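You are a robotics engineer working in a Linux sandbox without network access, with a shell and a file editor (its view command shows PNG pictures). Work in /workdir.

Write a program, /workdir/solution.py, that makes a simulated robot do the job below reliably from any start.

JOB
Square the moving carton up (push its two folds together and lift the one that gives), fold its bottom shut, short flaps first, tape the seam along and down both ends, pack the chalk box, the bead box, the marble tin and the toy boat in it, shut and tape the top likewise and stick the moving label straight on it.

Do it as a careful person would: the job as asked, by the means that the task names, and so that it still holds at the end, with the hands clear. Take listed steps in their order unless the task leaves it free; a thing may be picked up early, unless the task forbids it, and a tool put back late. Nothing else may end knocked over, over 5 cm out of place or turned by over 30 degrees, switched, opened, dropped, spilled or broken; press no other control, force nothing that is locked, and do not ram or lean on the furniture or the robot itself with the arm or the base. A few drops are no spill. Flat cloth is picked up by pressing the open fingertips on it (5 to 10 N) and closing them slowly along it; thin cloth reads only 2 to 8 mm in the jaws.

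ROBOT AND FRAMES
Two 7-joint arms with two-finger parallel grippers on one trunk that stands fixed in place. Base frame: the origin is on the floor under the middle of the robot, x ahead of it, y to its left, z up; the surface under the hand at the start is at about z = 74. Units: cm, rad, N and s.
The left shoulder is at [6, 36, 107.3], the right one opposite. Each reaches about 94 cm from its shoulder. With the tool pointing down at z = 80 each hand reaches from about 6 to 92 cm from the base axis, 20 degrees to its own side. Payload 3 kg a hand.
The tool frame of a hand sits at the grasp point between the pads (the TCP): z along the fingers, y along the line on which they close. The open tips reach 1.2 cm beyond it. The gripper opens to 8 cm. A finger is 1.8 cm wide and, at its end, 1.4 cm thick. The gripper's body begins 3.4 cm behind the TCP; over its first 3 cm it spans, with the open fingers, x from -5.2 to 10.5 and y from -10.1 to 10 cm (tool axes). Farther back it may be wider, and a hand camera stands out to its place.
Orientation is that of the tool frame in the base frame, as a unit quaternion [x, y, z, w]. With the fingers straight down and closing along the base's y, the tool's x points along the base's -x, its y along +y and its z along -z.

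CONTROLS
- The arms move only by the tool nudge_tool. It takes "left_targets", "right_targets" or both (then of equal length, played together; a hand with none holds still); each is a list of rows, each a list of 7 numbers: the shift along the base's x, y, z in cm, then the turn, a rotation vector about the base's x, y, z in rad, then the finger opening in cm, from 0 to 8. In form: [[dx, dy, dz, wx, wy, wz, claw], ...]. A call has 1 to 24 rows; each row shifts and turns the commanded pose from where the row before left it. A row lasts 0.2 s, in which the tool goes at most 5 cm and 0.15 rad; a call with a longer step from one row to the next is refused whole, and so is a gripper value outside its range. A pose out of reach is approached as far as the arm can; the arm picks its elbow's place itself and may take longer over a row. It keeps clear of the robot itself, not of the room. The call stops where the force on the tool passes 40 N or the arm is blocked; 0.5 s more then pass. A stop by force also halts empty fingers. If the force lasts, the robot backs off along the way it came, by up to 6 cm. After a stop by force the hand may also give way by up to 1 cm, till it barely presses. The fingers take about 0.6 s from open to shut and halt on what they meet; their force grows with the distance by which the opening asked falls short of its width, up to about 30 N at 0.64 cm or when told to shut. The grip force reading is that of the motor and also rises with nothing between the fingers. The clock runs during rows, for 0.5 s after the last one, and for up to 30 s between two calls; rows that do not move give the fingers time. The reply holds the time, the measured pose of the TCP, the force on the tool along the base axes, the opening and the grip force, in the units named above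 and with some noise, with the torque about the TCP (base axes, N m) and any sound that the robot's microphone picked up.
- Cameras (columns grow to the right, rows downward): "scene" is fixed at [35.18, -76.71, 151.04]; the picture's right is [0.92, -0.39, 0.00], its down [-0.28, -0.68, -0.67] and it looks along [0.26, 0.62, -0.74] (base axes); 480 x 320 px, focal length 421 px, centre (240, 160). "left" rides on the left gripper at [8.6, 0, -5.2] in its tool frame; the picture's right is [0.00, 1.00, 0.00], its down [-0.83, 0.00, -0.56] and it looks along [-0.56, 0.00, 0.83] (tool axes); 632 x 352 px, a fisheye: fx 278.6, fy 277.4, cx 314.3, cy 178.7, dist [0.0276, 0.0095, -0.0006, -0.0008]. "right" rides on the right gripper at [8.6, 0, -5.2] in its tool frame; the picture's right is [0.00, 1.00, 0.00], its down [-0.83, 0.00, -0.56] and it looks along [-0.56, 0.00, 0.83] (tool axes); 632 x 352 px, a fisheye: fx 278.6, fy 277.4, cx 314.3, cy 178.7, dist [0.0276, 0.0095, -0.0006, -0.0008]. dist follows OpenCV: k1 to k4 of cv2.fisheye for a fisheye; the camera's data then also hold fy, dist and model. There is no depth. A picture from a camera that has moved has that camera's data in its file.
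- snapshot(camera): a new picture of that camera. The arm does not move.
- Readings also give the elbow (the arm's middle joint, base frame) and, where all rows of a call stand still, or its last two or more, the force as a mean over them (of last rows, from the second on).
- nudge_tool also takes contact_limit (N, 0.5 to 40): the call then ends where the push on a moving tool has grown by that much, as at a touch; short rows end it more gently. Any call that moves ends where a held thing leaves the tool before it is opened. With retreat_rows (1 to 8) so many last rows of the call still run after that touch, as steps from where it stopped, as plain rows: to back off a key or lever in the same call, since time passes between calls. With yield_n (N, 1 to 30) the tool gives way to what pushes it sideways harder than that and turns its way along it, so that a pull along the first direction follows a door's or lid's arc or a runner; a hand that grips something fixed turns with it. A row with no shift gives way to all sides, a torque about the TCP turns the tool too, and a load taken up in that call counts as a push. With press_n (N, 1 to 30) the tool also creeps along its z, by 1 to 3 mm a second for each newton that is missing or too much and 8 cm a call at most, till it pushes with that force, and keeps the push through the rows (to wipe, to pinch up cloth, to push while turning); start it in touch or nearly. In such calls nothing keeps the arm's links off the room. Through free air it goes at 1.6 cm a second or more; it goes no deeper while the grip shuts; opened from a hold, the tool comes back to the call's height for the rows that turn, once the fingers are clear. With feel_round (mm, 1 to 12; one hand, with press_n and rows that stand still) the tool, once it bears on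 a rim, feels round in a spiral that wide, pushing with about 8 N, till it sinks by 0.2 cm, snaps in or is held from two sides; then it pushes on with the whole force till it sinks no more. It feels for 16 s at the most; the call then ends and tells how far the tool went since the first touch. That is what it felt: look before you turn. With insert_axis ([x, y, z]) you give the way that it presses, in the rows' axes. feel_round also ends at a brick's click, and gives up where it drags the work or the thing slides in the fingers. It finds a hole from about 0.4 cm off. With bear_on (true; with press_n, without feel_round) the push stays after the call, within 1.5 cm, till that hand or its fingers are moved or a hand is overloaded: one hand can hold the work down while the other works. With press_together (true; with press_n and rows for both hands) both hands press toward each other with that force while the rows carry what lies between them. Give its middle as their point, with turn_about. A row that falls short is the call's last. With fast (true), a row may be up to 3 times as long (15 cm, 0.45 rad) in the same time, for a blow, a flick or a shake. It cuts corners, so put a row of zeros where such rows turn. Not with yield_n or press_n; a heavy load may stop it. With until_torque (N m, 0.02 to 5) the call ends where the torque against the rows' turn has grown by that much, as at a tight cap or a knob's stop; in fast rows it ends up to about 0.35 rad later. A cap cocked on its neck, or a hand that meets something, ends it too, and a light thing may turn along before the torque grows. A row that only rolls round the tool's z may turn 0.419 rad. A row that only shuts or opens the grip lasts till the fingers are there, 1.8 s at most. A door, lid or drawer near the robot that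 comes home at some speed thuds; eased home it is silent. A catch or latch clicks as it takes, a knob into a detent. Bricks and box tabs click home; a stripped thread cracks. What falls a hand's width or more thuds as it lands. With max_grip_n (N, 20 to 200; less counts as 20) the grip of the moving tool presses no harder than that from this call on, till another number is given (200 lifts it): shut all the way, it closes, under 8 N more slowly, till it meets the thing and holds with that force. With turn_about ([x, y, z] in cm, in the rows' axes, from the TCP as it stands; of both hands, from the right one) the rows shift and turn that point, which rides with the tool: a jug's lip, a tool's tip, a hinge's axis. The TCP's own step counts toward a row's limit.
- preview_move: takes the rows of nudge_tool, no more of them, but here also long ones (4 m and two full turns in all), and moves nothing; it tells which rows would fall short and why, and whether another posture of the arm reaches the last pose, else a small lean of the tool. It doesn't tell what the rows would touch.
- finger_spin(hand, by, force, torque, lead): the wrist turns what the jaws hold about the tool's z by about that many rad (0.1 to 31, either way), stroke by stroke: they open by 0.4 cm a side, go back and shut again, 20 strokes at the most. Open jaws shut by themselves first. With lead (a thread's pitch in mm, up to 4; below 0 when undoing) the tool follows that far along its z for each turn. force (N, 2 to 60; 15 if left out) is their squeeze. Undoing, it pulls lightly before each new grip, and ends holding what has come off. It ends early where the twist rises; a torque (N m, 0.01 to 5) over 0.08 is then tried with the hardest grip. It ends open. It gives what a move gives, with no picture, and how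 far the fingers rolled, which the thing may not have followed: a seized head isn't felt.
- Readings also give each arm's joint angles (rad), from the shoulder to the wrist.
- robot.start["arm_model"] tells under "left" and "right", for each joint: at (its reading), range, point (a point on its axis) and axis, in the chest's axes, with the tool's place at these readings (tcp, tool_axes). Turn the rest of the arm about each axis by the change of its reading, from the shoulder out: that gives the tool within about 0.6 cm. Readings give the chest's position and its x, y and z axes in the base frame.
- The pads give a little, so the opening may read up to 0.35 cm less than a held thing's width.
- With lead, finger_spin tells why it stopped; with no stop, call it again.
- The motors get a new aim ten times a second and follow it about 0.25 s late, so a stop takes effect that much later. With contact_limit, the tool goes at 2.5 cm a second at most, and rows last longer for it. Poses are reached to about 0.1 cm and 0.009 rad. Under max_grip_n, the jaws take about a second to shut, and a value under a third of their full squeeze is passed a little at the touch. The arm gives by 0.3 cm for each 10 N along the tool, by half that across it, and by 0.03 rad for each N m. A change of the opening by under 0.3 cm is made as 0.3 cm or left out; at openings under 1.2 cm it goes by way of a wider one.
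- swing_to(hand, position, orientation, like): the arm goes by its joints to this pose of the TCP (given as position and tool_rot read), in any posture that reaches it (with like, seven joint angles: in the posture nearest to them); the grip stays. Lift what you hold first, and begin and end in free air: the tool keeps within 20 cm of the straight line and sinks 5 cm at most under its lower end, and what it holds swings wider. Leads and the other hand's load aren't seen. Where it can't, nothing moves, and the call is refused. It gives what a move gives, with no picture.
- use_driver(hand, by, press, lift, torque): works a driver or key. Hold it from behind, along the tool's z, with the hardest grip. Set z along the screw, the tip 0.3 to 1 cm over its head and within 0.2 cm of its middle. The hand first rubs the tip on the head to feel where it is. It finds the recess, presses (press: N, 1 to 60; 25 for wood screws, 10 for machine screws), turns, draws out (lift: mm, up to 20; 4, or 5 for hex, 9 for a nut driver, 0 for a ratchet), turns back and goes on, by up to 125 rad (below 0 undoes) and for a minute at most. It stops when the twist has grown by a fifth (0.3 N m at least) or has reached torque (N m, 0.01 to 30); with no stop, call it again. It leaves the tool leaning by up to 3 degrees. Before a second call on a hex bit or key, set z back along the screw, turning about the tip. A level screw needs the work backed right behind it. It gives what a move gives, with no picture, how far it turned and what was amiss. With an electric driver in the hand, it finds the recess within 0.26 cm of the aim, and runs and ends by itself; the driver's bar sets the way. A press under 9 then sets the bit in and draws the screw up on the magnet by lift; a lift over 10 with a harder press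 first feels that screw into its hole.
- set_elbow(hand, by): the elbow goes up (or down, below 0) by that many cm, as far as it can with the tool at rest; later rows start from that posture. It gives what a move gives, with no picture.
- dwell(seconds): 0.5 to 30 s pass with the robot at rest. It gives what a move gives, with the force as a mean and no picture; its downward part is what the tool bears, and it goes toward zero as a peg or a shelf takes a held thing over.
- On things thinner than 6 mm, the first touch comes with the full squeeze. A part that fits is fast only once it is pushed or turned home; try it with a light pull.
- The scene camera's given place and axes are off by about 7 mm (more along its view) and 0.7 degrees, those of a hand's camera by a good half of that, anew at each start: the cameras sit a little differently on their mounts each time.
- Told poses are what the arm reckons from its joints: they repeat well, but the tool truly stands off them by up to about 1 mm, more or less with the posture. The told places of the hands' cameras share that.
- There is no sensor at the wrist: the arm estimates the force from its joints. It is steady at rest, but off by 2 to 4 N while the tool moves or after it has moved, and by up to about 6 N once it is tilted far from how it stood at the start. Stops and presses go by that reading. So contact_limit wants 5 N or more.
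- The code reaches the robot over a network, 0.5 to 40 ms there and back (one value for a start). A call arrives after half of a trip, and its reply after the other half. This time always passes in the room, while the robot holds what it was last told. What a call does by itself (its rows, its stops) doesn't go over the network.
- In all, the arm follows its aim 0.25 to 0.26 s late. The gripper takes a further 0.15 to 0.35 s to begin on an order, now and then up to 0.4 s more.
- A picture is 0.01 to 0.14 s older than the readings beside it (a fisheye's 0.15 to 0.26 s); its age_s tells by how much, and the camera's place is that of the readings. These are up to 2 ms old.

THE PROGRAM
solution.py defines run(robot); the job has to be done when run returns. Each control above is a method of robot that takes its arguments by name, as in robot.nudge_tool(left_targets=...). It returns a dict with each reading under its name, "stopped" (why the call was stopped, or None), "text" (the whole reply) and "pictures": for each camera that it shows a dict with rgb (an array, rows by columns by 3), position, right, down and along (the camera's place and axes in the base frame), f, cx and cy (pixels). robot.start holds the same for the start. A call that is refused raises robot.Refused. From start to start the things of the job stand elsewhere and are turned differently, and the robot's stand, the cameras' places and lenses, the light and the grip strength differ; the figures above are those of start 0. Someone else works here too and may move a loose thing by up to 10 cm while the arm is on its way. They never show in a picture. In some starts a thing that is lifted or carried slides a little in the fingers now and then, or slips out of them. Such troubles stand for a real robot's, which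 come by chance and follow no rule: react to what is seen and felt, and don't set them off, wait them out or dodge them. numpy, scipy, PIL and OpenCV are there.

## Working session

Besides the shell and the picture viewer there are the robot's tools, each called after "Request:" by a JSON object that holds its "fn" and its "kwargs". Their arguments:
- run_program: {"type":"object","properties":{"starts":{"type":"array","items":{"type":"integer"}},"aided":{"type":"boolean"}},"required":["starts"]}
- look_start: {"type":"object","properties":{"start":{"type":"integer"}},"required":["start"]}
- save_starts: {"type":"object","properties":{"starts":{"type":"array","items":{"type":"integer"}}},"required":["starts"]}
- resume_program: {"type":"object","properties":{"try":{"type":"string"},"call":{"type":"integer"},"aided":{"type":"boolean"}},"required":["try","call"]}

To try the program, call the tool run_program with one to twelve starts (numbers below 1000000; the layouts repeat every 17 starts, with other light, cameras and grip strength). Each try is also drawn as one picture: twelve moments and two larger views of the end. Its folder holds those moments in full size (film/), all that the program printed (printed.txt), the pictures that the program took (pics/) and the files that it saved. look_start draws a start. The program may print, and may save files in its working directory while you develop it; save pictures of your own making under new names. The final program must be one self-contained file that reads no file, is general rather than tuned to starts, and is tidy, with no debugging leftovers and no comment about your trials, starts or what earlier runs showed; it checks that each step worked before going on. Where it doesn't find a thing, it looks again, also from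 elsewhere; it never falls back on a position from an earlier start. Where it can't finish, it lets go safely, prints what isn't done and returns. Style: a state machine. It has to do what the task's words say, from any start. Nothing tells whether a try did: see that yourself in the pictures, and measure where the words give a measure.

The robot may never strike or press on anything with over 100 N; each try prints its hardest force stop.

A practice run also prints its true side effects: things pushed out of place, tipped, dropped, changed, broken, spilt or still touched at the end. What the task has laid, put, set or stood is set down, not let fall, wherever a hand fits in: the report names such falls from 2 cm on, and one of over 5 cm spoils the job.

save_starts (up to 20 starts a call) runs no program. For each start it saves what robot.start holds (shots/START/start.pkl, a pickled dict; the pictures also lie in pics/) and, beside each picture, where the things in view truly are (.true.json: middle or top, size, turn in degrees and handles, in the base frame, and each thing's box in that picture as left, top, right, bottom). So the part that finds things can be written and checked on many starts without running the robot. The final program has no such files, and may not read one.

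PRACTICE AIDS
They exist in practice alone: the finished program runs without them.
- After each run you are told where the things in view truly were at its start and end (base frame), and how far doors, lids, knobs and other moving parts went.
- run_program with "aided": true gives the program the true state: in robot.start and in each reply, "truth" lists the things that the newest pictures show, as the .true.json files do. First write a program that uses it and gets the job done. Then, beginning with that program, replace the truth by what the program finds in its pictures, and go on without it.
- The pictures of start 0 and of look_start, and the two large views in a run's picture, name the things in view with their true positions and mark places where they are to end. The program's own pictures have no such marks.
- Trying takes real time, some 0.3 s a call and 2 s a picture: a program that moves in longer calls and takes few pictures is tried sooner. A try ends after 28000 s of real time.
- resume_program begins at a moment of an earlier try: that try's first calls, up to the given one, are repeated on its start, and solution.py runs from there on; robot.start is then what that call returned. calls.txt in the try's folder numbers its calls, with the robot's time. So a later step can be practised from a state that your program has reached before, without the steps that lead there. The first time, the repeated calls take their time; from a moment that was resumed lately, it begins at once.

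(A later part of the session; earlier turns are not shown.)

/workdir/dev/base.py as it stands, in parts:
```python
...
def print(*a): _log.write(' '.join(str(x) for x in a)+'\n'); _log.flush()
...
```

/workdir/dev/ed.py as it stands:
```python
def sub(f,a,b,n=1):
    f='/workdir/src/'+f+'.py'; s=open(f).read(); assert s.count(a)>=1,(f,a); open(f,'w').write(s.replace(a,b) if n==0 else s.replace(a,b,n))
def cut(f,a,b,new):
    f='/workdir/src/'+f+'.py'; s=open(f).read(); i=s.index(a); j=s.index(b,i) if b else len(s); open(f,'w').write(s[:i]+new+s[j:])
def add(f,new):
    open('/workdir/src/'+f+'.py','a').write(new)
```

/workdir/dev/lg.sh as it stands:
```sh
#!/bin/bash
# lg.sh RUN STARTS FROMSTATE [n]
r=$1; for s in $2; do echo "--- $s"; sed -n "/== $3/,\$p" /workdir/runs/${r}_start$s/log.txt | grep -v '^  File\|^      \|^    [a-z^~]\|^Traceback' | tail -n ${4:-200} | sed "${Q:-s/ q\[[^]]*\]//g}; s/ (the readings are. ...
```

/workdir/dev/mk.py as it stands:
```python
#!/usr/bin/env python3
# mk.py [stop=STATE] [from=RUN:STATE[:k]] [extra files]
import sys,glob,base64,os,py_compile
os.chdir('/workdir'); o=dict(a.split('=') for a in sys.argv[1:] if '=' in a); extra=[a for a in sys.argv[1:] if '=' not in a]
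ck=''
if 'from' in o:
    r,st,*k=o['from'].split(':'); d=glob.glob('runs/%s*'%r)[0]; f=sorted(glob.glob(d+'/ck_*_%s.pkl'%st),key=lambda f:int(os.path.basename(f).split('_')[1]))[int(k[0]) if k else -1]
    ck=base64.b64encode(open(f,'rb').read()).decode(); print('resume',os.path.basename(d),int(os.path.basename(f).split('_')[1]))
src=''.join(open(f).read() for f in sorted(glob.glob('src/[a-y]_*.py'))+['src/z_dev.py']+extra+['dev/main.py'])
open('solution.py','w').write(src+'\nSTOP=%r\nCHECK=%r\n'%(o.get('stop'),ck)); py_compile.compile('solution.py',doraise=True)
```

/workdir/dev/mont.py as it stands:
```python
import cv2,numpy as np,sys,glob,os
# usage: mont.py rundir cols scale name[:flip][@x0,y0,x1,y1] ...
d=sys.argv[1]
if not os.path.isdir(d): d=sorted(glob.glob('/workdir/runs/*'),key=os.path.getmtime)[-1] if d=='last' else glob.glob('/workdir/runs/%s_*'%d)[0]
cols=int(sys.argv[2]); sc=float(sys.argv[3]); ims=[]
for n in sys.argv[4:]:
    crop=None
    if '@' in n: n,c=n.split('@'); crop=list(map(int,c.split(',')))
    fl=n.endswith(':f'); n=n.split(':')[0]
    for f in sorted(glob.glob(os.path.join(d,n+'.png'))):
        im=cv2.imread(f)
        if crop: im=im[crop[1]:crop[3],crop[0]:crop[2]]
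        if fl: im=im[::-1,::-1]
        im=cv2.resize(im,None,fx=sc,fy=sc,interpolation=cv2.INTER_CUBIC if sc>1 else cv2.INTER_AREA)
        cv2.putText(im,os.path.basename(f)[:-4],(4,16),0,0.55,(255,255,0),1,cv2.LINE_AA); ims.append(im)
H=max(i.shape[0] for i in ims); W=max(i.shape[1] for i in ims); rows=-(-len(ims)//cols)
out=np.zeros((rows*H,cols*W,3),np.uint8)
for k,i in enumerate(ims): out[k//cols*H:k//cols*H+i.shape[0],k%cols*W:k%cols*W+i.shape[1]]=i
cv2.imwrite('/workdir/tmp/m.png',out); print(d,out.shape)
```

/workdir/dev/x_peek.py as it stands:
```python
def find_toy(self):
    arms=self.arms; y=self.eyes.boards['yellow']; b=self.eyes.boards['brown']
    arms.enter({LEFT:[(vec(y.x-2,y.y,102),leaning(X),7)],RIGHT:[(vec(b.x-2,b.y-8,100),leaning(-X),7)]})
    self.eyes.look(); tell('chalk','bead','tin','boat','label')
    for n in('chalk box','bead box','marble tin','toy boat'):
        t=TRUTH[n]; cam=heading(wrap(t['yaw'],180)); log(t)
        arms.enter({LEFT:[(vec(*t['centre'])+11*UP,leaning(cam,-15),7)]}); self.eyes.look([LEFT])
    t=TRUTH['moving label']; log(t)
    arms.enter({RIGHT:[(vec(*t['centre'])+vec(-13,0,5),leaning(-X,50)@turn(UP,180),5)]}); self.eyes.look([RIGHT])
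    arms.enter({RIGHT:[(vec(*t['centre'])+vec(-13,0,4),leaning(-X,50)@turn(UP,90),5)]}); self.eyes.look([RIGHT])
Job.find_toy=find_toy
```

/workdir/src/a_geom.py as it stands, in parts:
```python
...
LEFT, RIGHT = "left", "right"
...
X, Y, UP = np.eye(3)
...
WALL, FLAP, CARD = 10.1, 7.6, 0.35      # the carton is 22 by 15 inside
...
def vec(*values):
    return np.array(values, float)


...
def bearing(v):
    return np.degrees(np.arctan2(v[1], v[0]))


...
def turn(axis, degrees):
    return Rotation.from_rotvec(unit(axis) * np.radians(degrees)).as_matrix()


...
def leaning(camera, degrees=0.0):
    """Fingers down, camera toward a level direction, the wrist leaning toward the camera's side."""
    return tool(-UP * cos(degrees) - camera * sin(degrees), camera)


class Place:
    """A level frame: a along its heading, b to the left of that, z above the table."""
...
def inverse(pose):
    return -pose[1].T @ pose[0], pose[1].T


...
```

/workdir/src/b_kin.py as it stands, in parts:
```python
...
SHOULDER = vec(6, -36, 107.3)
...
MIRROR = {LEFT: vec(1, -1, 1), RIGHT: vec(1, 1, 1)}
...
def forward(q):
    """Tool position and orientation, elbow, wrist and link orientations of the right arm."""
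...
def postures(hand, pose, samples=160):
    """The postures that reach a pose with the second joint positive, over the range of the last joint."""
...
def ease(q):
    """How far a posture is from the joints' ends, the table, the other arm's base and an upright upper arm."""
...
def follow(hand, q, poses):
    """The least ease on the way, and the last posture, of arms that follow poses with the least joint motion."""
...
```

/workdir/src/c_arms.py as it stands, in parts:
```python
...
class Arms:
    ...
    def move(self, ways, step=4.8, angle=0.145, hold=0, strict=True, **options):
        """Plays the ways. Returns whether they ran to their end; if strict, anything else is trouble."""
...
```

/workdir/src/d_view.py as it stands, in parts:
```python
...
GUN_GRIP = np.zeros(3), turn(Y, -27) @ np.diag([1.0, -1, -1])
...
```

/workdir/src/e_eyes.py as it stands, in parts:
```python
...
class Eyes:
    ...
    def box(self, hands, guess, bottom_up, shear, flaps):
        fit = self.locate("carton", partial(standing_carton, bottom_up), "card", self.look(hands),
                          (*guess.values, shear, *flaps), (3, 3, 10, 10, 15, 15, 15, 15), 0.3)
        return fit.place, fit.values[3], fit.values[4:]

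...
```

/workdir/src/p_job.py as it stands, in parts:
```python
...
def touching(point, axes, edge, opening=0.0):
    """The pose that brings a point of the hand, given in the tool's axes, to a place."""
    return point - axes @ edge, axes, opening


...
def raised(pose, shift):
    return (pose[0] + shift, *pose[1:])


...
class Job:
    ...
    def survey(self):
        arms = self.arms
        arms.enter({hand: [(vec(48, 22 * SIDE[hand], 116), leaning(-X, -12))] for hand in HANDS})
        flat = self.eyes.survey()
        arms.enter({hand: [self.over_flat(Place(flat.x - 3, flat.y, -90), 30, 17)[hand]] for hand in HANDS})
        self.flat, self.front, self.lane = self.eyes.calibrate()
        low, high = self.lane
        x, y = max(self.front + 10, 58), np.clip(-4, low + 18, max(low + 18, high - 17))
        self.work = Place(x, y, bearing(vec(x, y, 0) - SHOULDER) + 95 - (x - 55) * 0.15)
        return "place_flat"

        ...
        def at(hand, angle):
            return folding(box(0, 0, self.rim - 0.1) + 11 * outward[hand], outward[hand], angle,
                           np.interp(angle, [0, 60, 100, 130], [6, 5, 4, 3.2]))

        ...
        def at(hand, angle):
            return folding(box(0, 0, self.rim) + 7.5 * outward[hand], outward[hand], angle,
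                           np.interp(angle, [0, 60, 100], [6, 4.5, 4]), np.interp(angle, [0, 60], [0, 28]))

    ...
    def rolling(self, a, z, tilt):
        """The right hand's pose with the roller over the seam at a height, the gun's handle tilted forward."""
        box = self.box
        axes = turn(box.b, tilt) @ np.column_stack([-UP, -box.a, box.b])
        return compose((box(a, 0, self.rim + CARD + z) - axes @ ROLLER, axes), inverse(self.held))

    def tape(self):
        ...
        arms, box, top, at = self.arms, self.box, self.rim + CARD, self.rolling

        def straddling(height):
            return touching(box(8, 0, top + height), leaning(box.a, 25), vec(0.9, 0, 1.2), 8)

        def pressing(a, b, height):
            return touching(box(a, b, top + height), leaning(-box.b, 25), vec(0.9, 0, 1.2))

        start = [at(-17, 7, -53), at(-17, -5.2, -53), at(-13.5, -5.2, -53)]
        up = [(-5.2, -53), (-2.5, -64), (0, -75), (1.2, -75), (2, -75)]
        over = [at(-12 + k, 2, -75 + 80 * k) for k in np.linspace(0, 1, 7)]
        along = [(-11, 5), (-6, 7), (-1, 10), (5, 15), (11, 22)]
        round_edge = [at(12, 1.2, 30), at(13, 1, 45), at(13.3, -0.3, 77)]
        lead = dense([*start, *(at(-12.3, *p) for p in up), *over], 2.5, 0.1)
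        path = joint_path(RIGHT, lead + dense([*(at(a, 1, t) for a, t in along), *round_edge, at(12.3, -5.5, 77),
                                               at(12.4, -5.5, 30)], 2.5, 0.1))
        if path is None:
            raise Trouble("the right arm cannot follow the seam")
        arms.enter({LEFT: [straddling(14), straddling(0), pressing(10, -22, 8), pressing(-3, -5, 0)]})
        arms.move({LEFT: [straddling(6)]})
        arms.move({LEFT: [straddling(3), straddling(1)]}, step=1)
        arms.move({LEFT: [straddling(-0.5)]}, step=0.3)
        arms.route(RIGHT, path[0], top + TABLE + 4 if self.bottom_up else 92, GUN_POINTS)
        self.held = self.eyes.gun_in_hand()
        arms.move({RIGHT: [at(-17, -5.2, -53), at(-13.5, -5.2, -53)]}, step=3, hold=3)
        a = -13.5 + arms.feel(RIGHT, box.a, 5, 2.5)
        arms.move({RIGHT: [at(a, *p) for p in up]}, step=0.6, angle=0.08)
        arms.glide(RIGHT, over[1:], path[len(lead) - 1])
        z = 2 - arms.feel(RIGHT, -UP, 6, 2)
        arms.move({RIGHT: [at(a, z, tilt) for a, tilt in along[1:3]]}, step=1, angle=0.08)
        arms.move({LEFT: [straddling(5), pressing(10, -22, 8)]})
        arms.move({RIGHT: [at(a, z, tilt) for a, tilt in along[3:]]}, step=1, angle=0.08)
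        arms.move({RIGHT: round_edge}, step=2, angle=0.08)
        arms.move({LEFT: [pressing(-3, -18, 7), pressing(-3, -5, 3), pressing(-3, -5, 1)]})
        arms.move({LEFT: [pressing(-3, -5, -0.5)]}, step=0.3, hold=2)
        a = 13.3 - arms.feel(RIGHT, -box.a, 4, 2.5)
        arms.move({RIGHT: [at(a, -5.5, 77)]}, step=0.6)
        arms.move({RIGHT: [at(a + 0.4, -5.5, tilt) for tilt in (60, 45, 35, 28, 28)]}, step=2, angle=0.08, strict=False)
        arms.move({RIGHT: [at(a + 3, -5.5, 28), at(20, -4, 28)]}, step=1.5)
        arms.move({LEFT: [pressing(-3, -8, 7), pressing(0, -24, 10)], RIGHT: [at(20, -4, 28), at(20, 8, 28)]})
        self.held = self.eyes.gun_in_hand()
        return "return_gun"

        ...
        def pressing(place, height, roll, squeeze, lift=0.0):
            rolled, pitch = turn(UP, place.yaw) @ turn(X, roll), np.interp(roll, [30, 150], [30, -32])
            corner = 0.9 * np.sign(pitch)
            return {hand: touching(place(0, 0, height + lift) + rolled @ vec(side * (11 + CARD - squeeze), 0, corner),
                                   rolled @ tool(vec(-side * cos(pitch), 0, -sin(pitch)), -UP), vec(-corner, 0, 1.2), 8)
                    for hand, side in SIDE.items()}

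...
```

Request:
{"fn": "resume_program", "kwargs": {"try": "047_start7", "call": 73, "aided": true}}

```text
start 7: the program ran to its end; ended at 210 s after 33 calls; force stops 0; side effects: tape gun is still touched; picture: runs/048_start7/film.png
truly, at the start (base frame, cm): moving carton middle [47.8, 3.0, 74.2], turned -80.0 degrees; chalk box middle [63.7, 28.8, 76.4], turned 96.0 degrees; moving carton inside top [43.4, 2.3, 81.8], turned -80.0 degrees; bead box middle [51.7, 48.1, 76.8], turned 96.0 degrees; marble tin middle [53.7, 38.1, 76.8], turned 9.0 degrees; toy boat middle [61.4, 44.2, 77.0], turned 95.0 degrees; moving label middle [59.0, -47.7, 82.6], turned -88.0 degrees; small yellow play board middle [52.6, 36.6, 74.5], turned 9.0 degrees; moving carton back top flap middle [59.1, -10.2, 75.1], turned to 0.0 degrees (shut 90.0, open 0.0); moving carton leaflet middle [82.3, 5.7, 87.3], turned -92.0 degrees; moving carton back wall middle [50.4, -11.7, 75.1], turned to 178.0 degrees (shut 90.0, open 0.0); red tape gun middle [51.4, -31.6, 78.0], turned 2.0 degrees; moving carton left wall middle [47.2, 6.5, 74.8], turned to 2.0 degrees (shut 90.0, open 0.0); moving carton left bottom flap middle [38.9, 5.0, 74.8], turned to 0.0 degrees (shut 90.0, open 0.0); moving carton left top flap middle [55.6, 7.9, 74.8], turned to 0.0 degrees (shut 90.0, open 0.0); moving carton front top flap middle [56.6, 4.5, 74.2], turned to 0.0 degrees (shut 90.0, open 0.0)
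truly, at the end (base frame, cm): moving carton middle [51.7, -8.6, 86.6], turned -53.0 degrees; chalk box middle [63.7, 29.0, 76.4], turned 96.0 degrees; moving carton inside top [57.9, -4.0, 91.1], turned -53.0 degrees; bead box middle [51.8, 48.4, 76.8], turned 96.0 degrees; marble tin middle [53.8, 38.4, 76.8], turned 9.0 degrees; toy boat middle [61.6, 44.5, 77.0], turned 95.0 degrees; moving label middle [59.0, -47.7, 82.6], turned -88.0 degrees; red tape gun middle [42.0, 16.9, 99.8], turned -54.0 degrees; moving carton back bottom flap middle [61.3, -2.1, 91.7], turned to 90.3 degrees (shut 90.0, open 0.0); moving carton back wall middle [64.4, 0.1, 86.6], turned to 92.4 degrees (shut 90.0, open 0.0); moving carton leaflet middle [82.3, 5.7, 87.3], turned -92.0 degrees; moving carton right bottom flap middle [62.6, -10.0, 91.3], turned to 90.0 degrees (shut 90.0, open 0.0); moving carton left bottom flap middle [53.5, 1.6, 91.3], turned to 90.0 degrees (shut 90.0, open 0.0); moving carton front bottom flap middle [54.8, -6.3, 91.7], turned to 90.3 degrees (shut 90.0, open 0.0); moving carton left wall middle [51.4, 4.7, 86.6], turned to 87.6 degrees (shut 90.0, open 0.0); moving carton right wall middle [64.8, -13.2, 86.6], turned to 87.6 degrees (shut 90.0, open 0.0)
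truly, parts that move: moving carton back top flap turns from 90 (shut) to 0 (open) degrees: 0 at the start, 0 to 0 on the way, 0 at the end; moving carton back wall turns from 90 (shut) to 0 (open) degrees: 178 at the start, 92.2 to 178 on the way, 92.4 at the end; moving carton left wall turns from 90 (shut) to 0 (open) degrees: 2 at the start, 2 to 87.8 on the way, 87.6 at the end; moving carton left bottom flap turns from 90 (shut) to 0 (open) degrees: 0 at the start, 0 to 91.4 on the way, 90 at the end; moving carton left top flap turns from 90 (shut) to 0 (open) degrees: 0 at the start, 0 to 0 on the way, 0 at the end; moving carton front top flap turns from 90 (shut) to 0 (open) degrees: 0 at the start, 0 to 7.3 on the way, 1.4 at the end; moving carton right bottom flap turns from 90 (shut) to 0 (open) degrees: 56.9 at the start, 56.9 to 91.9 on the way, 90 at the end; moving carton back bottom flap turns from 90 (shut) to 0 (open) degrees: -24.6 at the start, -24.6 to 90.3 on the way, 90.3 at the end
```

```bash
cd /workdir; Q='s/xx//' W=280 dev/lg.sh 048 7 tape 6
```

```text
--- 7
#103 201s L[69.3 17.0 101.5] F[-0.6 1.9 1.0] o0.0 q[-0.6 1.2 1.5 1.3 -0.8 1.7 -1.8] 
#104 205s R[48.4 7.8 111.8] F[0.8 -3.3 2.1] o2.2 q[-0.8 0.7 1.8 2.3 -2.1 0.9 1.3] heard: rip, rip, rip
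#105 208s R[39.0 20.9 99.3] F[-1.1 -2.1 -7.7] o2.2 q[0.4 0.7 1.0 2.1 -2.2 1.6 1.0] 
#106 210s L[73.7 4.8 100.6] F[0.0 1.8 -1.3] o0.0 q[0.0 1.3 1.3 0.5 -0.8 1.9 -1.9] left hand out of reach: row 3 (row 3: the arm is stretched; short by 0.7 cm and 0.0 rad)
<run_path>.Trouble: a move ended early (out of reach)
```

```bash
cd /workdir; cat > /tmp/t.py <<'E'
exec(open('/workdir/dev/lib.py').read())
def pts(h,q):
    tcp,ax,el,wr,links=forward(q); z=ax[...,2]
    P=[el+(wr-el)*s for s in np.linspace(0,1,8)]+[wr+(tcp-z*20.7-wr)*s for s in(.5,1)]+[tcp-z*s for s in (15,10,5)]+[tcp+ax@v for v in([0,8,-6],[0,-8,-6],[8,0,-6])]
    return np.stack(P,-2)*MIRROR[h]
works=[Place(x,y,bearing(vec(x,y,0)-SHOULDER)+95-(x-55)*0.15) for x,y in((58,-4),(68,-4),(58,-9),(63,2))]
class J(Job):
    def __init__(s): pass
for w in works:
  for up in (True,False):
    j=J(); j.box=box=w; j.bottom_up=up; j.held=inverse(GUN_GRIP); top=j.rim+CARD
    qs=[]
    for t in (77,55,40,28):
        q=postures(RIGHT,j.rolling(12.4,-5.5,t)); qs.append(q[np.argmin(np.abs(q-vec(-.4,.5,1.5,2.3,-2.2,1,1.4)).sum(1))] if t<50 else q[np.argmin(np.abs(q-vec(.4,.8,1,2.1,-2.3,1.6,1)).sum(1))])
    R=pts(RIGHT,np.array(qs)).reshape(-1,3)
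    st=touching(box(8,0,top),leaning(box.a,25),vec(.9,0,1.2))
    q0=postures(LEFT,st); q0=q0[np.argmin(np.abs(q0-vec(-.7,.7,1.3,2.3,-1.2,.5,.5)).sum(1))]
    out=[]
    for A,B,lean,yaw in((-3,-5,0,0),(-3,-5,25,0),(3,-6,10,0),(3,-6,15,0),(3,-6,25,0),(6,-6,25,0),(3,-6,15,30),(6,-6,25,30),(6,-6,35,30)):
        P=touching(box(A,B,top),leaning(turn(UP,yaw)@-box.b,lean),vec(.9,0,1.2))
        e,q=follow(LEFT,q0[None],[st,raised(st,5*UP),raised(P,4*UP),P])
        d=np.linalg.norm(pts(LEFT,q[0])[:,None]-R,axis=2).min()
        Q=postures(LEFT,P); Q=Q[ease(Q)>0.2]
        D=np.linalg.norm(pts(LEFT,Q)[:,:,None]-R,axis=3).min((1,2)).max() if len(Q) else 0
        out.append('%4.1f/%4.1f/%4.1f'%(max(e[0],-1),d,D))
    print(w.x,w.y,int(up),'  '.join(out))
E
python3 /tmp/t.py
```

```text
58.0 -4.0 1  0.6/11.8/12.4   0.4/16.9/16.9   0.6/15.7/15.7   0.5/16.2/16.2   0.4/17.2/17.2   0.4/16.0/16.0   0.6/13.4/13.4   0.5/12.8/12.8   0.4/13.5/13.5
58.0 -4.0 0  0.5/12.3/12.6   0.3/17.6/17.6   0.5/15.7/15.7   0.4/16.2/16.2   0.3/17.2/17.2   0.3/16.0/16.0   0.5/13.4/13.4   0.4/12.8/12.8   0.3/13.5/13.5
68.0 -4.0 1  0.4/ 5.2/ 5.4  -1.0/ 4.5/ 0.0   0.4/ 9.6/ 9.8   0.4/ 9.7/ 9.9   0.3/ 9.5/ 9.6   0.4/12.5/12.5   0.4/11.0/11.1   0.4/12.8/12.8   0.3/13.5/13.5
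68.0 -4.0 0  0.4/ 6.4/ 6.6  -1.0/10.6/ 0.0   0.4/11.0/11.0   0.4/11.2/11.3   0.3/10.8/11.0   0.3/13.4/13.5   0.4/11.7/11.7   0.4/12.8/12.8   0.3/13.5/13.5
58.0 -9.0 1  0.5/10.8/11.0   0.4/14.1/14.1   0.5/15.1/15.6   0.5/16.2/16.2   0.4/17.2/17.2   0.4/16.0/16.0   0.6/13.4/13.4   0.5/12.8/12.8   0.4/13.5/13.5
58.0 -9.0 0  0.5/11.2/11.3   0.3/15.1/15.2   0.5/15.2/15.7   0.4/16.2/16.2   0.4/17.2/17.2   0.4/16.0/16.0   0.5/13.4/13.4   0.4/12.8/12.8   0.3/13.5/13.5
63.0 2.0 1  0.6/10.3/10.5   0.4/13.3/13.3   0.5/14.4/14.9   0.5/15.6/15.8   0.4/16.9/17.0   0.4/16.0/16.0   0.6/13.4/13.4   0.5/12.8/12.8   0.4/13.5/13.5
63.0 2.0 0  0.5/10.8/11.1   0.3/14.5/14.6   0.5/14.6/15.0   0.5/15.8/16.2   0.4/17.2/17.2   0.4/16.0/16.0   0.5/13.4/13.4   0.4/12.8/12.8   0.3/13.5/13.5
```

```bash
cd /workdir; cat > /tmp/t2.py <<'E'
exec(open('/tmp/t.py').read().split('for w in works')[0])
import itertools
works=[Place(x,y,bearing(vec(x,y,0)-SHOULDER)+95-(x-55)*0.15+d) for x,y,d in((58,-4,0),(68,-4,0),(68,-9,0),(66,-4,0),(68,-4,6))]
res={}
for w in works:
    j=J(); j.box=box=w; j.bottom_up=True; j.held=inverse(GUN_GRIP); top=j.rim+CARD
    qs=[]
    for t in (77,55,40,28):
        q=postures(RIGHT,j.rolling(12.4,-5.5,t)); qs.append(q[np.argmin(np.abs(q-vec(-.4,.5,1.5,2.3,-2.2,1,1.4)).sum(1))] if t<50 else q[np.argmin(np.abs(q-vec(.4,.8,1,2.1,-2.3,1.6,1)).sum(1))])
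    R=pts(RIGHT,np.array(qs)).reshape(-1,3)
    st=touching(box(8,0,top),leaning(box.a,25),vec(.9,0,1.2))
    q0=postures(LEFT,st); q0=q0[np.argmin(np.abs(q0-vec(-.7,.7,1.3,2.3,-1.2,.5,.5)).sum(1))]
    for A,lean,yaw,roll in itertools.product((4,7,9.5),(25,35,45),(-15,0,15),(0,15,30)):
        P=touching(box(A,-6,top),turn(box.b,roll)@leaning(turn(UP,yaw)@-box.b,lean),vec(.9,0,1.2))
        e,q=follow(LEFT,q0[None],[st,raised(P,4*UP),P])
        d=np.linalg.norm(pts(LEFT,q[0])[:,None]-R,axis=2).min()
        res.setdefault((A,lean,yaw,roll),[]).append((e[0],d))
for k,v in sorted(res.items(),key=lambda kv:-min(d if e>0.15 else 0 for e,d in kv[1]))[:14]: print(k,'  '.join('%.2f/%.1f'%x for x in v))
E
python3 /tmp/t2.py
```

```text
(9.5, 35, -15, 30) 0.23/17.2  0.17/16.9  0.16/15.6  0.17/17.2  0.19/17.2
(9.5, 35, 15, 15) 0.27/15.3  0.19/15.3  0.17/15.3  0.19/15.3  0.22/15.3
(9.5, 25, 0, 15) 0.40/15.9  0.30/15.9  0.27/15.1  0.30/15.9  0.33/15.9
(9.5, 35, 0, 15) 0.28/17.1  0.22/16.5  0.21/15.0  0.22/17.1  0.24/17.1
(9.5, 25, 0, 30) 0.32/16.2  0.19/15.8  0.16/15.0  0.20/16.2  0.24/16.2
(9.5, 25, -15, 30) 0.34/16.0  0.22/15.8  0.20/14.9  0.23/16.0  0.27/16.0
(9.5, 25, -15, 15) 0.40/17.0  0.32/15.9  0.29/14.6  0.32/17.0  0.35/17.0
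(9.5, 35, 15, 0) 0.36/14.4  0.29/14.4  0.27/14.4  0.29/14.4  0.31/14.4
(7, 35, 15, 15) 0.27/16.1  0.19/15.7  0.17/14.2  0.19/16.1  0.21/16.1
(9.5, 25, 15, 15) 0.41/14.2  0.28/14.2  0.25/14.2  0.29/14.2  0.33/14.2
(7, 25, -15, 30) 0.34/17.2  0.22/15.0  0.20/14.0  0.23/16.1  0.26/17.2
(7, 25, 15, 15) 0.41/15.0  0.28/15.0  0.25/14.0  0.29/15.0  0.32/15.0
(7, 35, -15, 30) 0.23/18.4  0.17/15.5  0.16/13.9  0.17/17.1  0.19/18.4
(7, 25, 0, 30) 0.32/17.1  0.19/14.8  0.16/13.9  0.20/15.9  0.23/17.0
```

```bash
cd /workdir; python3 - <<'E'
exec(open('dev/ed.py').read())
cut('p_job','        def pressing(a, b, height):','        start = [at(','''        def pressing(b, height):
            return touching(box(6, b, top + height), leaning(-box.b, 28), vec(0.9, 0, 1.2), 6)

''')
sub('p_job','pressing(10, -22, 8), pressing(-3, -5, 0)]})','pressing(-11, 5), pressing(-6.7, 0)]})')
sub('p_job','''        arms.move({LEFT: [straddling(5), pressing(10, -22, 8)]})''','''        arms.move({LEFT: [straddling(4), raised(straddling(4), 4 * box.a - 5 * box.b), pressing(-11, 3)]})''')
sub('p_job','''        arms.move({LEFT: [pressing(-3, -18, 7), pressing(-3, -5, 3), pressing(-3, -5, 1)]})
        arms.move({LEFT: [pressing(-3, -5, -0.5)]}, step=0.3, hold=2)
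''','''        arms.move({LEFT: [pressing(-6.7, 2), pressing(-6.7, 1)]})
        arms.move({LEFT: [pressing(-6.7, -0.6)]}, step=0.3, hold=2)
''')
sub('p_job','''arms.move({LEFT: [pressing(-3, -8, 7), pressing(0, -24, 10)], RIGHT: [at(20, -4, 28), at(20, 8, 28)]})''','''arms.move({LEFT: [pressing(-8, 4), raised(pressing(-20, 10), 14 * box.a)], RIGHT: [at(20, -4, 28), at(20, 8, 28)]})''')
sub('p_job','max(self.front + 10, 58)','max(self.front + 8, 58)')
E
python3 dev/mk.py from=047_start7:tape dev/x_peek.py
```

```text
resume 047_start7 73
```

Request:
{"fn": "resume_program", "kwargs": {"try": "047_start7", "call": 73, "aided": true}}

```text
start 7: the program ran to its end; ended at 349 s after 104 calls; force stops 0; side effects: none; picture: runs/049_start7/film.png
truly, at the start (base frame, cm): moving carton middle [47.8, 3.0, 74.2], turned -80.0 degrees; chalk box middle [63.7, 28.8, 76.4], turned 96.0 degrees; moving carton inside top [43.4, 2.3, 81.8], turned -80.0 degrees; bead box middle [51.7, 48.1, 76.8], turned 96.0 degrees; marble tin middle [53.7, 38.1, 76.8], turned 9.0 degrees; toy boat middle [61.4, 44.2, 77.0], turned 95.0 degrees; moving label middle [59.0, -47.7, 82.6], turned -88.0 degrees; small yellow play board middle [52.6, 36.6, 74.5], turned 9.0 degrees; moving carton back top flap middle [59.1, -10.2, 75.1], turned to 0.0 degrees (shut 90.0, open 0.0); moving carton leaflet middle [82.3, 5.7, 87.3], turned -92.0 degrees; moving carton back wall middle [50.4, -11.7, 75.1], turned to 178.0 degrees (shut 90.0, open 0.0); red tape gun middle [51.4, -31.6, 78.0], turned 2.0 degrees; moving carton left wall middle [47.2, 6.5, 74.8], turned to 2.0 degrees (shut 90.0, open 0.0); moving carton left bottom flap middle [38.9, 5.0, 74.8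], turned to 0.0 degrees (shut 90.0, open 0.0); moving carton left top flap middle [55.6, 7.9, 74.8], turned to 0.0 degrees (shut 90.0, open 0.0); moving carton front top flap middle [56.6, 4.5, 74.2], turned to 0.0 degrees (shut 90.0, open 0.0)
truly, at the end (base frame, cm): moving carton middle [64.3, 0.6, 79.2], turned -56.0 degrees; chalk box middle [63.7, 29.0, 76.4], turned 96.0 degrees; moving carton inside top [58.0, -3.7, 74.8], turned -56.0 degrees; bead box middle [51.8, 48.4, 76.8], turned 96.0 degrees; marble tin middle [53.8, 38.4, 76.8], turned 9.0 degrees; toy boat middle [61.6, 44.5, 77.0], turned 95.0 degrees; moving label middle [59.0, -47.7, 82.6], turned -88.0 degrees; small brown play board middle [51.8, -40.1, 74.5], turned -88.0 degrees; label feeder middle [61.6, -47.6, 78.8], turned -88.0 degrees; small yellow play board middle [52.6, 37.0, 74.5], turned 9.0 degrees; tennis ball middle [76.8, 45.6, 77.3], turned 81.0 degrees; red tape gun middle [51.1, -31.5, 78.0], turned 1.0 degrees; moving carton back top flap middle [49.1, -10.4, 86.0], turned to -63.5 degrees (shut 90.0, open 0.0); moving carton right top flap middle [66.4, -15.9, 85.7], turned to -61.5 degrees (shut 90.0, open 0.0); moving carton left top flap middle [49.8, 8.1, 85.7], turned to -63.1 degrees (shut 90.0, open 0.0); moving carton right wall middle [64.4, -13.2, 79.2], turned to 87.9 degrees (shut 90.0, open 0.0)
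truly, parts that move: moving carton back top flap turns from 90 (shut) to 0 (open) degrees: 0 at the start, -125.2 to 0.9 on the way, -63.5 at the end; moving carton back wall turns from 90 (shut) to 0 (open) degrees: 178 at the start, 92.1 to 178 on the way, 92.1 at the end; moving carton left wall turns from 90 (shut) to 0 (open) degrees: 2 at the start, 2 to 87.9 on the way, 87.9 at the end; moving carton left bottom flap turns from 90 (shut) to 0 (open) degrees: 0 at the start, 0 to 89.7 on the way, 89.7 at the end; moving carton left top flap turns from 90 (shut) to 0 (open) degrees: 0 at the start, -123.7 to 0 on the way, -63.1 at the end; moving carton front top flap turns from 90 (shut) to 0 (open) degrees: 0 at the start, -124.7 to 1.7 on the way, -63.3 at the end; moving carton front bottom flap turns from 90 (shut) to 0 (open) degrees: 42.3 at the start, 42.3 to 90.1 on the way, 89.9 at the end; moving carton back bottom flap turns from 90 (shut) to 0 (open) degrees: 46.1 at the start, 46.1 to 90.1 on the way, 89.9 at the end
```

```bash
cd /workdir; dev/lg.sh 049 7 tape | tail -n +27
```

```text
#97 190s R[65.3 -14.2 112.8] F[-0.9 -1.8 -8.2] o2.2 
#98 191s R[65.3 -14.2 112.6] F[-0.6 -1.9 -6.9] o2.2 
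#99 192s R[65.3 -14.2 112.4] F[0.4 -2.7 -4.9] o2.2 
#100 194s R[65.3 -14.2 112.3] F[0.5 -2.6 -1.2] o2.2 heard: rip
#101 197s R[58.1 -4.9 112.3] F[-1.3 -3.5 0.6] o2.2 heard: rip, rip
#102 200s L[62.9 7.2 96.5] F[0.4 1.6 1.3] o6.0 
#103 204s R[48.5 7.9 111.8] F[0.6 -2.9 0.5] o2.2 heard: rip, rip, rip
#104 207s R[39.0 21.1 99.2] F[-0.7 -1.7 -8.4] o2.2 
#105 208s L[59.6 4.7 94.6] F[-0.3 0.3 0.9] o6.0 
#106 210s L[59.6 4.7 93.4] F[0.3 0.0 8.6] o6.0 
#107 212s R[39.1 20.9 99.3] F[-1.7 -1.2 -8.8] o2.2 
#108 213s R[39.2 20.6 99.3] F[-2.6 -1.3 -7.8] o2.2 
#109 214s R[39.4 20.5 99.2] F[-3.6 -0.5 -8.2] o2.2 
#110 215s R[39.5 20.3 99.3] F[-3.3 0.4 -8.9] o2.2 
#111 216s R[39.7 20.1 99.3] F[-2.3 0.4 -8.7] o2.2 
#112 217s R[39.8 19.9 99.3] F[-2.6 0.6 -9.1] o2.2 
#113 218s R[39.8 19.8 99.3] F[-5.0 3.5 -8.3] o2.2 heard: rip
#114 221s R[39.7 19.7 94.1] F[-5.8 2.1 -7.6] o2.2 heard: rip
#115 224s R[46.6 10.5 105.2] F[-4.8 2.8 -4.9] o2.2 heard: snap
#116 226s R[41.9 16.8 106.6] F[-1.3 -3.1 -9.0] o2.2 
#117 228s L[61.8 23.8 103.6] F[-1.8 0.2 0.3] o6.0 R[42.0 16.7 118.6] F[-1.6 -2.4 -9.7] o2.2 
   fit [0.1 0.1 2.8] 0.55
   gun err centre [0.2 -0.0 -0.2] handle [-0.3 -0.3 -0.3]
== return_gun 118 228s
#119 229s R[57.9 -3.9 120.5] F[-0.3 -1.6 -9.1] o2.2 
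#120 234s R[46.3 -33.4 99.8] F[-1.2 0.0 -5.8] o2.2 
   fit [0.3 -0.1 0.8] 0.51
   gun err centre [0.4 -0.1 -0.2] handle [0.3 -0.0 -0.1]
#122 236s R[46.2 -33.4 79.9] F[-0.3 -1.0 -7.3] o2.2 
#123 238s R[46.2 -33.4 78.1] F[-2.2 -0.6 -5.0] o2.2 
#124 240s R[46.2 -33.3 78.1] F[-0.7 -1.1 0.9] o7.0 
#125 242s R[46.2 -33.4 102.0] F[-2.3 -1.3 -2.1] o7.0 
   fit [46.2 -33.4 0.6] 0.76
   fit [38.5 -33.5 180.8] 0.63
   gun centre [51.2 -31.6 74.0] 0.6
   T red tape gun {'centre': [51.1, -31.5, 78.0], 'yaw': 1.0, 'tilt': 0, 'handles': [[41.7, -33.4, 78.0]]}
== turn_over 126 242s
#127 245s L[50.2 6.5 105.7] F[-0.1 1.0 -1.3] o0.0 
   fit [58.4 -4.1 128.1 87.9 89.1 90.0 89.9 85.7] 0.87
   A bbf=90 bw=92 fbf=90 lbf=90 lw=88 rbf=90 ([51.9, -8.8, 86.6], -53.0, 90) [58.0, -4.1, 91.1]
#129 249s sw L[50.7 8.0 104.0] F[-2.0 0.6 0.0] o0.0 
#130 252s sw L[46.7 10.6 101.0] F[1.1 -1.5 2.2] o0.0 
#131 255s R[69.9 -18.9 100.9] F[3.7 1.0 -2.0] o8.0 
#132 256s L[49.9 6.6 87.1] F[-0.7 -0.6 1.2] o8.0 R[66.7 -14.8 86.9] F[3.7 -0.1 -1.2] o8.0 
#133 259s L[50.4 6.0 87.0] F[-7.7 6.4 1.4] o8.0 R[66.4 -14.3 87.0] F[12.3 -4.1 -2.2] o8.0 
#134 260s L[50.4 5.9 87.0] F[-9.4 7.8 -0.5] o8.0 R[66.4 -14.3 87.0] F[14.0 -6.1 -2.2] o8.0 
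#135 266s L[56.8 8.6 95.1] F[-1.3 12.1 -0.3] o8.0 R[59.8 -16.5 94.9] F[4.8 -10.5 -3.8] o8.0 
#136 271s L[53.6 8.1 90.7] F[-5.8 17.2 2.1] o8.0 R[62.7 -16.0 90.6] F[9.9 -18.5 -2.6] o8.0 
#137 272s L[50.6 6.6 81.5] F[-5.9 8.9 -2.0] o8.0 R[65.5 -14.4 81.5] F[8.5 -9.3 1.2] o8.0 
#138 275s L[50.2 6.9 80.6] F[0.2 -0.6 0.4] o8.0 R[65.8 -14.7 80.4] F[4.3 1.9 -0.9] o8.0 
#139 277s L[46.9 11.3 100.5] F[1.2 -1.2 0.1] o8.0 R[69.0 -19.1 100.4] F[1.9 0.2 -1.8] o8.0 
#140 280s sw L[48.5 8.9 104.1] F[-1.0 0.7 -0.3] o8.0 
#141 282s sw L[50.3 6.5 105.7] F[0.4 0.5 0.1] o8.0 
#142 284s sw R[67.0 -17.5 102.2] F[2.0 0.1 -0.9] o8.0 
#143 287s sw R[65.6 -14.5 105.7] F[-0.6 -0.1 -0.8] o8.0 
   fit [58.1 -3.9 124.6 92.2 1.7 7.1 1.4 0.4] 0.90
   A bw=92 fbf=90 lbf=90 lw=88 rbf=90 rw=88 ([64.3, 0.7, 79.2], -55.0, 90) [57.9, -3.6, 74.8]
== spread 145 287s
#146 291s L[62.6 -0.8 100.0] F[-1.9 2.4 -0.2] o0.0 
#147 294s sw R[53.7 -6.9 100.1] F[-0.2 -0.6 -1.6] o8.0 
#148 295s L[62.5 -0.9 91.1] F[-2.4 1.3 1.0] o0.0 R[53.5 -7.0 91.2] F[0.2 -2.3 -0.8] o0.0 
#149 300s L[68.3 3.1 83.2] F[3.1 -0.2 5.9] o0.0 R[48.0 -10.8 83.1] F[-3.2 -1.6 2.8] o0.0 
#150 302s L[66.7 2.1 98.7] F[-0.6 0.2 0.8] o0.0 R[49.5 -9.9 98.9] F[-1.5 -3.0 -1.4] o0.0 
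#151 305s L[53.1 3.5 100.1] F[0.9 -0.7 2.4] o0.0 R[63.1 -11.3 100.2] F[1.9 -0.3 -0.2] o0.0 
#152 306s L[53.1 3.5 91.0] F[-1.0 0.7 -1.4] o0.0 R[63.1 -11.3 91.2] F[1.9 -0.2 -0.7] o0.0 
#153 311s L[49.2 9.2 82.8] F[-3.3 2.7 1.9] o0.0 R[67.1 -17.1 83.1] F[4.0 -3.7 2.2] o0.0 
#154 313s L[50.2 7.7 98.8] F[-1.4 -0.4 3.3] o0.0 R[65.9 -15.4 98.9] F[1.9 1.1 -1.3] o0.0 
#155 314s L[50.7 6.9 105.6] F[-0.1 -0.4 2.2] o0.0 R[65.5 -14.6 105.8] F[1.8 0.1 0.1] o0.0 
   fit [58.1 -4.1 123.6 92.7 -68.9 -64.9 -71.0 -67.2] 0.90
   A btf=-64 bw=92 ftf=-63 lbf=90 ltf=-63 lw=88 rbf=90 rtf=-62 rw=88 ([64.3, 0.6, 79.2], -56.0, 90) [58.0, -3.7, 74.8]
== find_toy 157 314s
#158 318s L[50.3 37.3 101.9] F[1.8 -0.7 0.7] o7.0 R[49.7 -48.1 100.0] F[0.1 -0.6 -1.3] o7.0 
   T chalk box {'centre': [63.7, 29.0, 76.4], 'yaw': 96.0, 'tilt': 0}
   T bead box {'centre': [51.8, 48.4, 76.8], 'yaw': 96.0, 'tilt': 0}
   T marble tin {'centre': [53.8, 38.4, 76.8], 'yaw': 9.0, 'tilt': 0}
   T toy boat {'centre': [61.6, 44.5, 77.0], 'yaw': 95.0, 'tilt': 0}
   T moving label {'centre': [59.0, -47.7, 82.6], 'yaw': -88.0, 'tilt': 0}
   T label feeder {'centre': [61.6, -47.6, 78.8], 'yaw': -88.0, 'tilt': 0}
{'name': 'chalk box', 'centre': [63.7, 29.0, 76.4], 'size': [9.2, 5.4, 2.6], 'yaw': 96.0, 'tilt': 0, 'foot_top_z': [75.1, 77.7], 'n': 160}
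#161 322s sw L[62.5 22.9 100.4] F[-0.6 -0.5 0.5] o7.0 
#162 325s sw L[63.7 29.0 87.4] F[-0.5 -0.7 0.9] o7.0 
{'name': 'bead box', 'centre': [51.8, 48.4, 76.8], 'size': [7.8, 5.0, 3.4], 'yaw': 96.0, 'tilt': 0, 'foot_top_z': [75.1, 78.5], 'n': 163}
#164 327s sw L[61.3 37.9 90.5] F[-2.1 -1.2 0.4] o7.0 
#165 328s sw L[51.8 48.4 87.8] F[0.3 0.0 1.1] o7.0 
{'name': 'marble tin', 'centre': [53.8, 38.4, 76.8], 'size': [5.4, 5.4, 3.5], 'yaw': 9.0, 'tilt': 0, 'foot_top_z': [75.1, 78.6], 'n': 166}
#167 332s sw L[60.2 47.0 95.7] F[1.5 1.1 0.3] o7.0 
#168 335s sw L[53.9 38.4 87.8] F[-1.0 -0.3 -0.3] o7.0 
{'name': 'toy boat', 'centre': [61.6, 44.5, 77.0], 'size': [10.2, 4.0, 3.9], 'yaw': 95.0, 'tilt': 0, 'foot_top_z': [75.1, 79.0], 'n': 169}
#170 339s sw L[64.9 40.9 96.4] F[1.0 -0.3 0.9] o7.0 
#171 342s sw L[61.6 44.5 88.0] F[-1.4 0.1 1.8] o7.0 
{'name': 'moving label', 'centre': [59.0, -47.7, 82.6], 'size': [7.6, 11.4, 0.0], 'yaw': -88.0, 'tilt': 0, 'foot_top_z': [82.5, 82.7], 'n': 172}
#173 344s sw R[48.6 -45.7 99.5] F[-1.5 -1.3 -2.5] o7.0 
#174 347s sw R[46.0 -47.7 87.6] F[-3.0 -2.0 -3.4] o7.0 
#176 349s sw R[46.0 -47.7 86.6] F[-2.0 -1.1 -2.4] o7.0 
```

```bash
cd /workdir; ls runs/049_start7/*.png; python3 dev/mont.py runs/049_start7 3 0.8 '1[2-7][0-9]_[tsf]*.png'
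```

```text
runs/049_start7/080_tape_r.png
runs/049_start7/118_tape_r.png
runs/049_start7/121_return_gun_r.png
runs/049_start7/126_return_gun_r.png
runs/049_start7/128_turn_over_l.png
runs/049_start7/144_turn_over_l.png
runs/049_start7/145_turn_over_r.png
runs/049_start7/156_spread_l.png
runs/049_start7/157_spread_r.png
runs/049_start7/159_find_toy_l.png
runs/049_start7/160_find_toy_r.png
runs/049_start7/163_find_toy_l.png
runs/049_start7/166_find_toy_l.png
runs/049_start7/169_find_toy_l.png
runs/049_start7/172_find_toy_l.png
runs/049_start7/175_find_toy_r.png
runs/049_start7/177_find_toy_r.png
runs/049_start7/film.pngTraceback (most recent call last):
  File "/workdir/dev/mont.py", line 16, in <module>
    H=max(i.shape[0] for i in ims); W=max(i.shape[1] for i in ims); rows=-(-len(ims)//cols)
ValueError: max() iterable argument is empty
```

View /workdir/tmp/m.png

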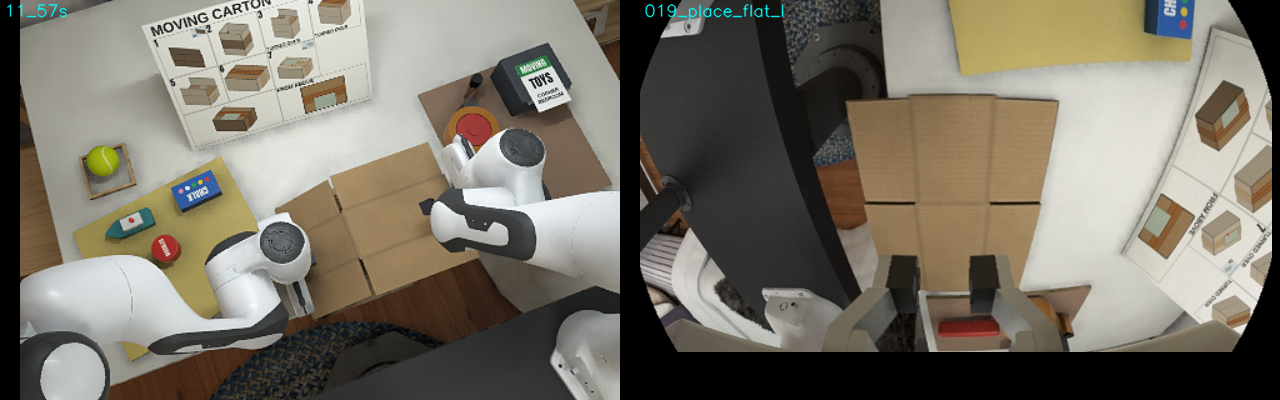

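```bash
cd /workdir; cat dev/mont.py | head -15; python3 dev/mont.py runs/049_start7 3 0.85 '1[2-7][0-9]_[tsf]*'
```

```text
import cv2,numpy as np,sys,glob,os
# usage: mont.py rundir cols scale name[:flip][@x0,y0,x1,y1] ...
d=sys.argv[1]
if not os.path.isdir(d): d=sorted(glob.glob('/workdir/runs/*'),key=os.path.getmtime)[-1] if d=='last' else glob.glob('/workdir/runs/%s_*'%d)[0]
cols=int(sys.argv[2]); sc=float(sys.argv[3]); ims=[]
for n in sys.argv[4:]:
    crop=None
    if '@' in n: n,c=n.split('@'); crop=list(map(int,c.split(',')))
    fl=n.endswith(':f'); n=n.split(':')[0]
    for f in sorted(glob.glob(os.path.join(d,n+'.png'))):
        im=cv2.imread(f)
        if crop: im=im[crop[1]:crop[3],crop[0]:crop[2]]
        if fl: im=im[::-1,::-1]
        im=cv2.resize(im,None,fx=sc,fy=sc,interpolation=cv2.INTER_CUBIC if sc>1 else cv2.INTER_AREA)
        cv2.putText(im,os.path.basename(f)[:-4],(4,16),0,0.55,(255,255,0),1,cv2.LINE_AA); ims.append(im)
runs/049_start7 (1495, 1611, 3)
```

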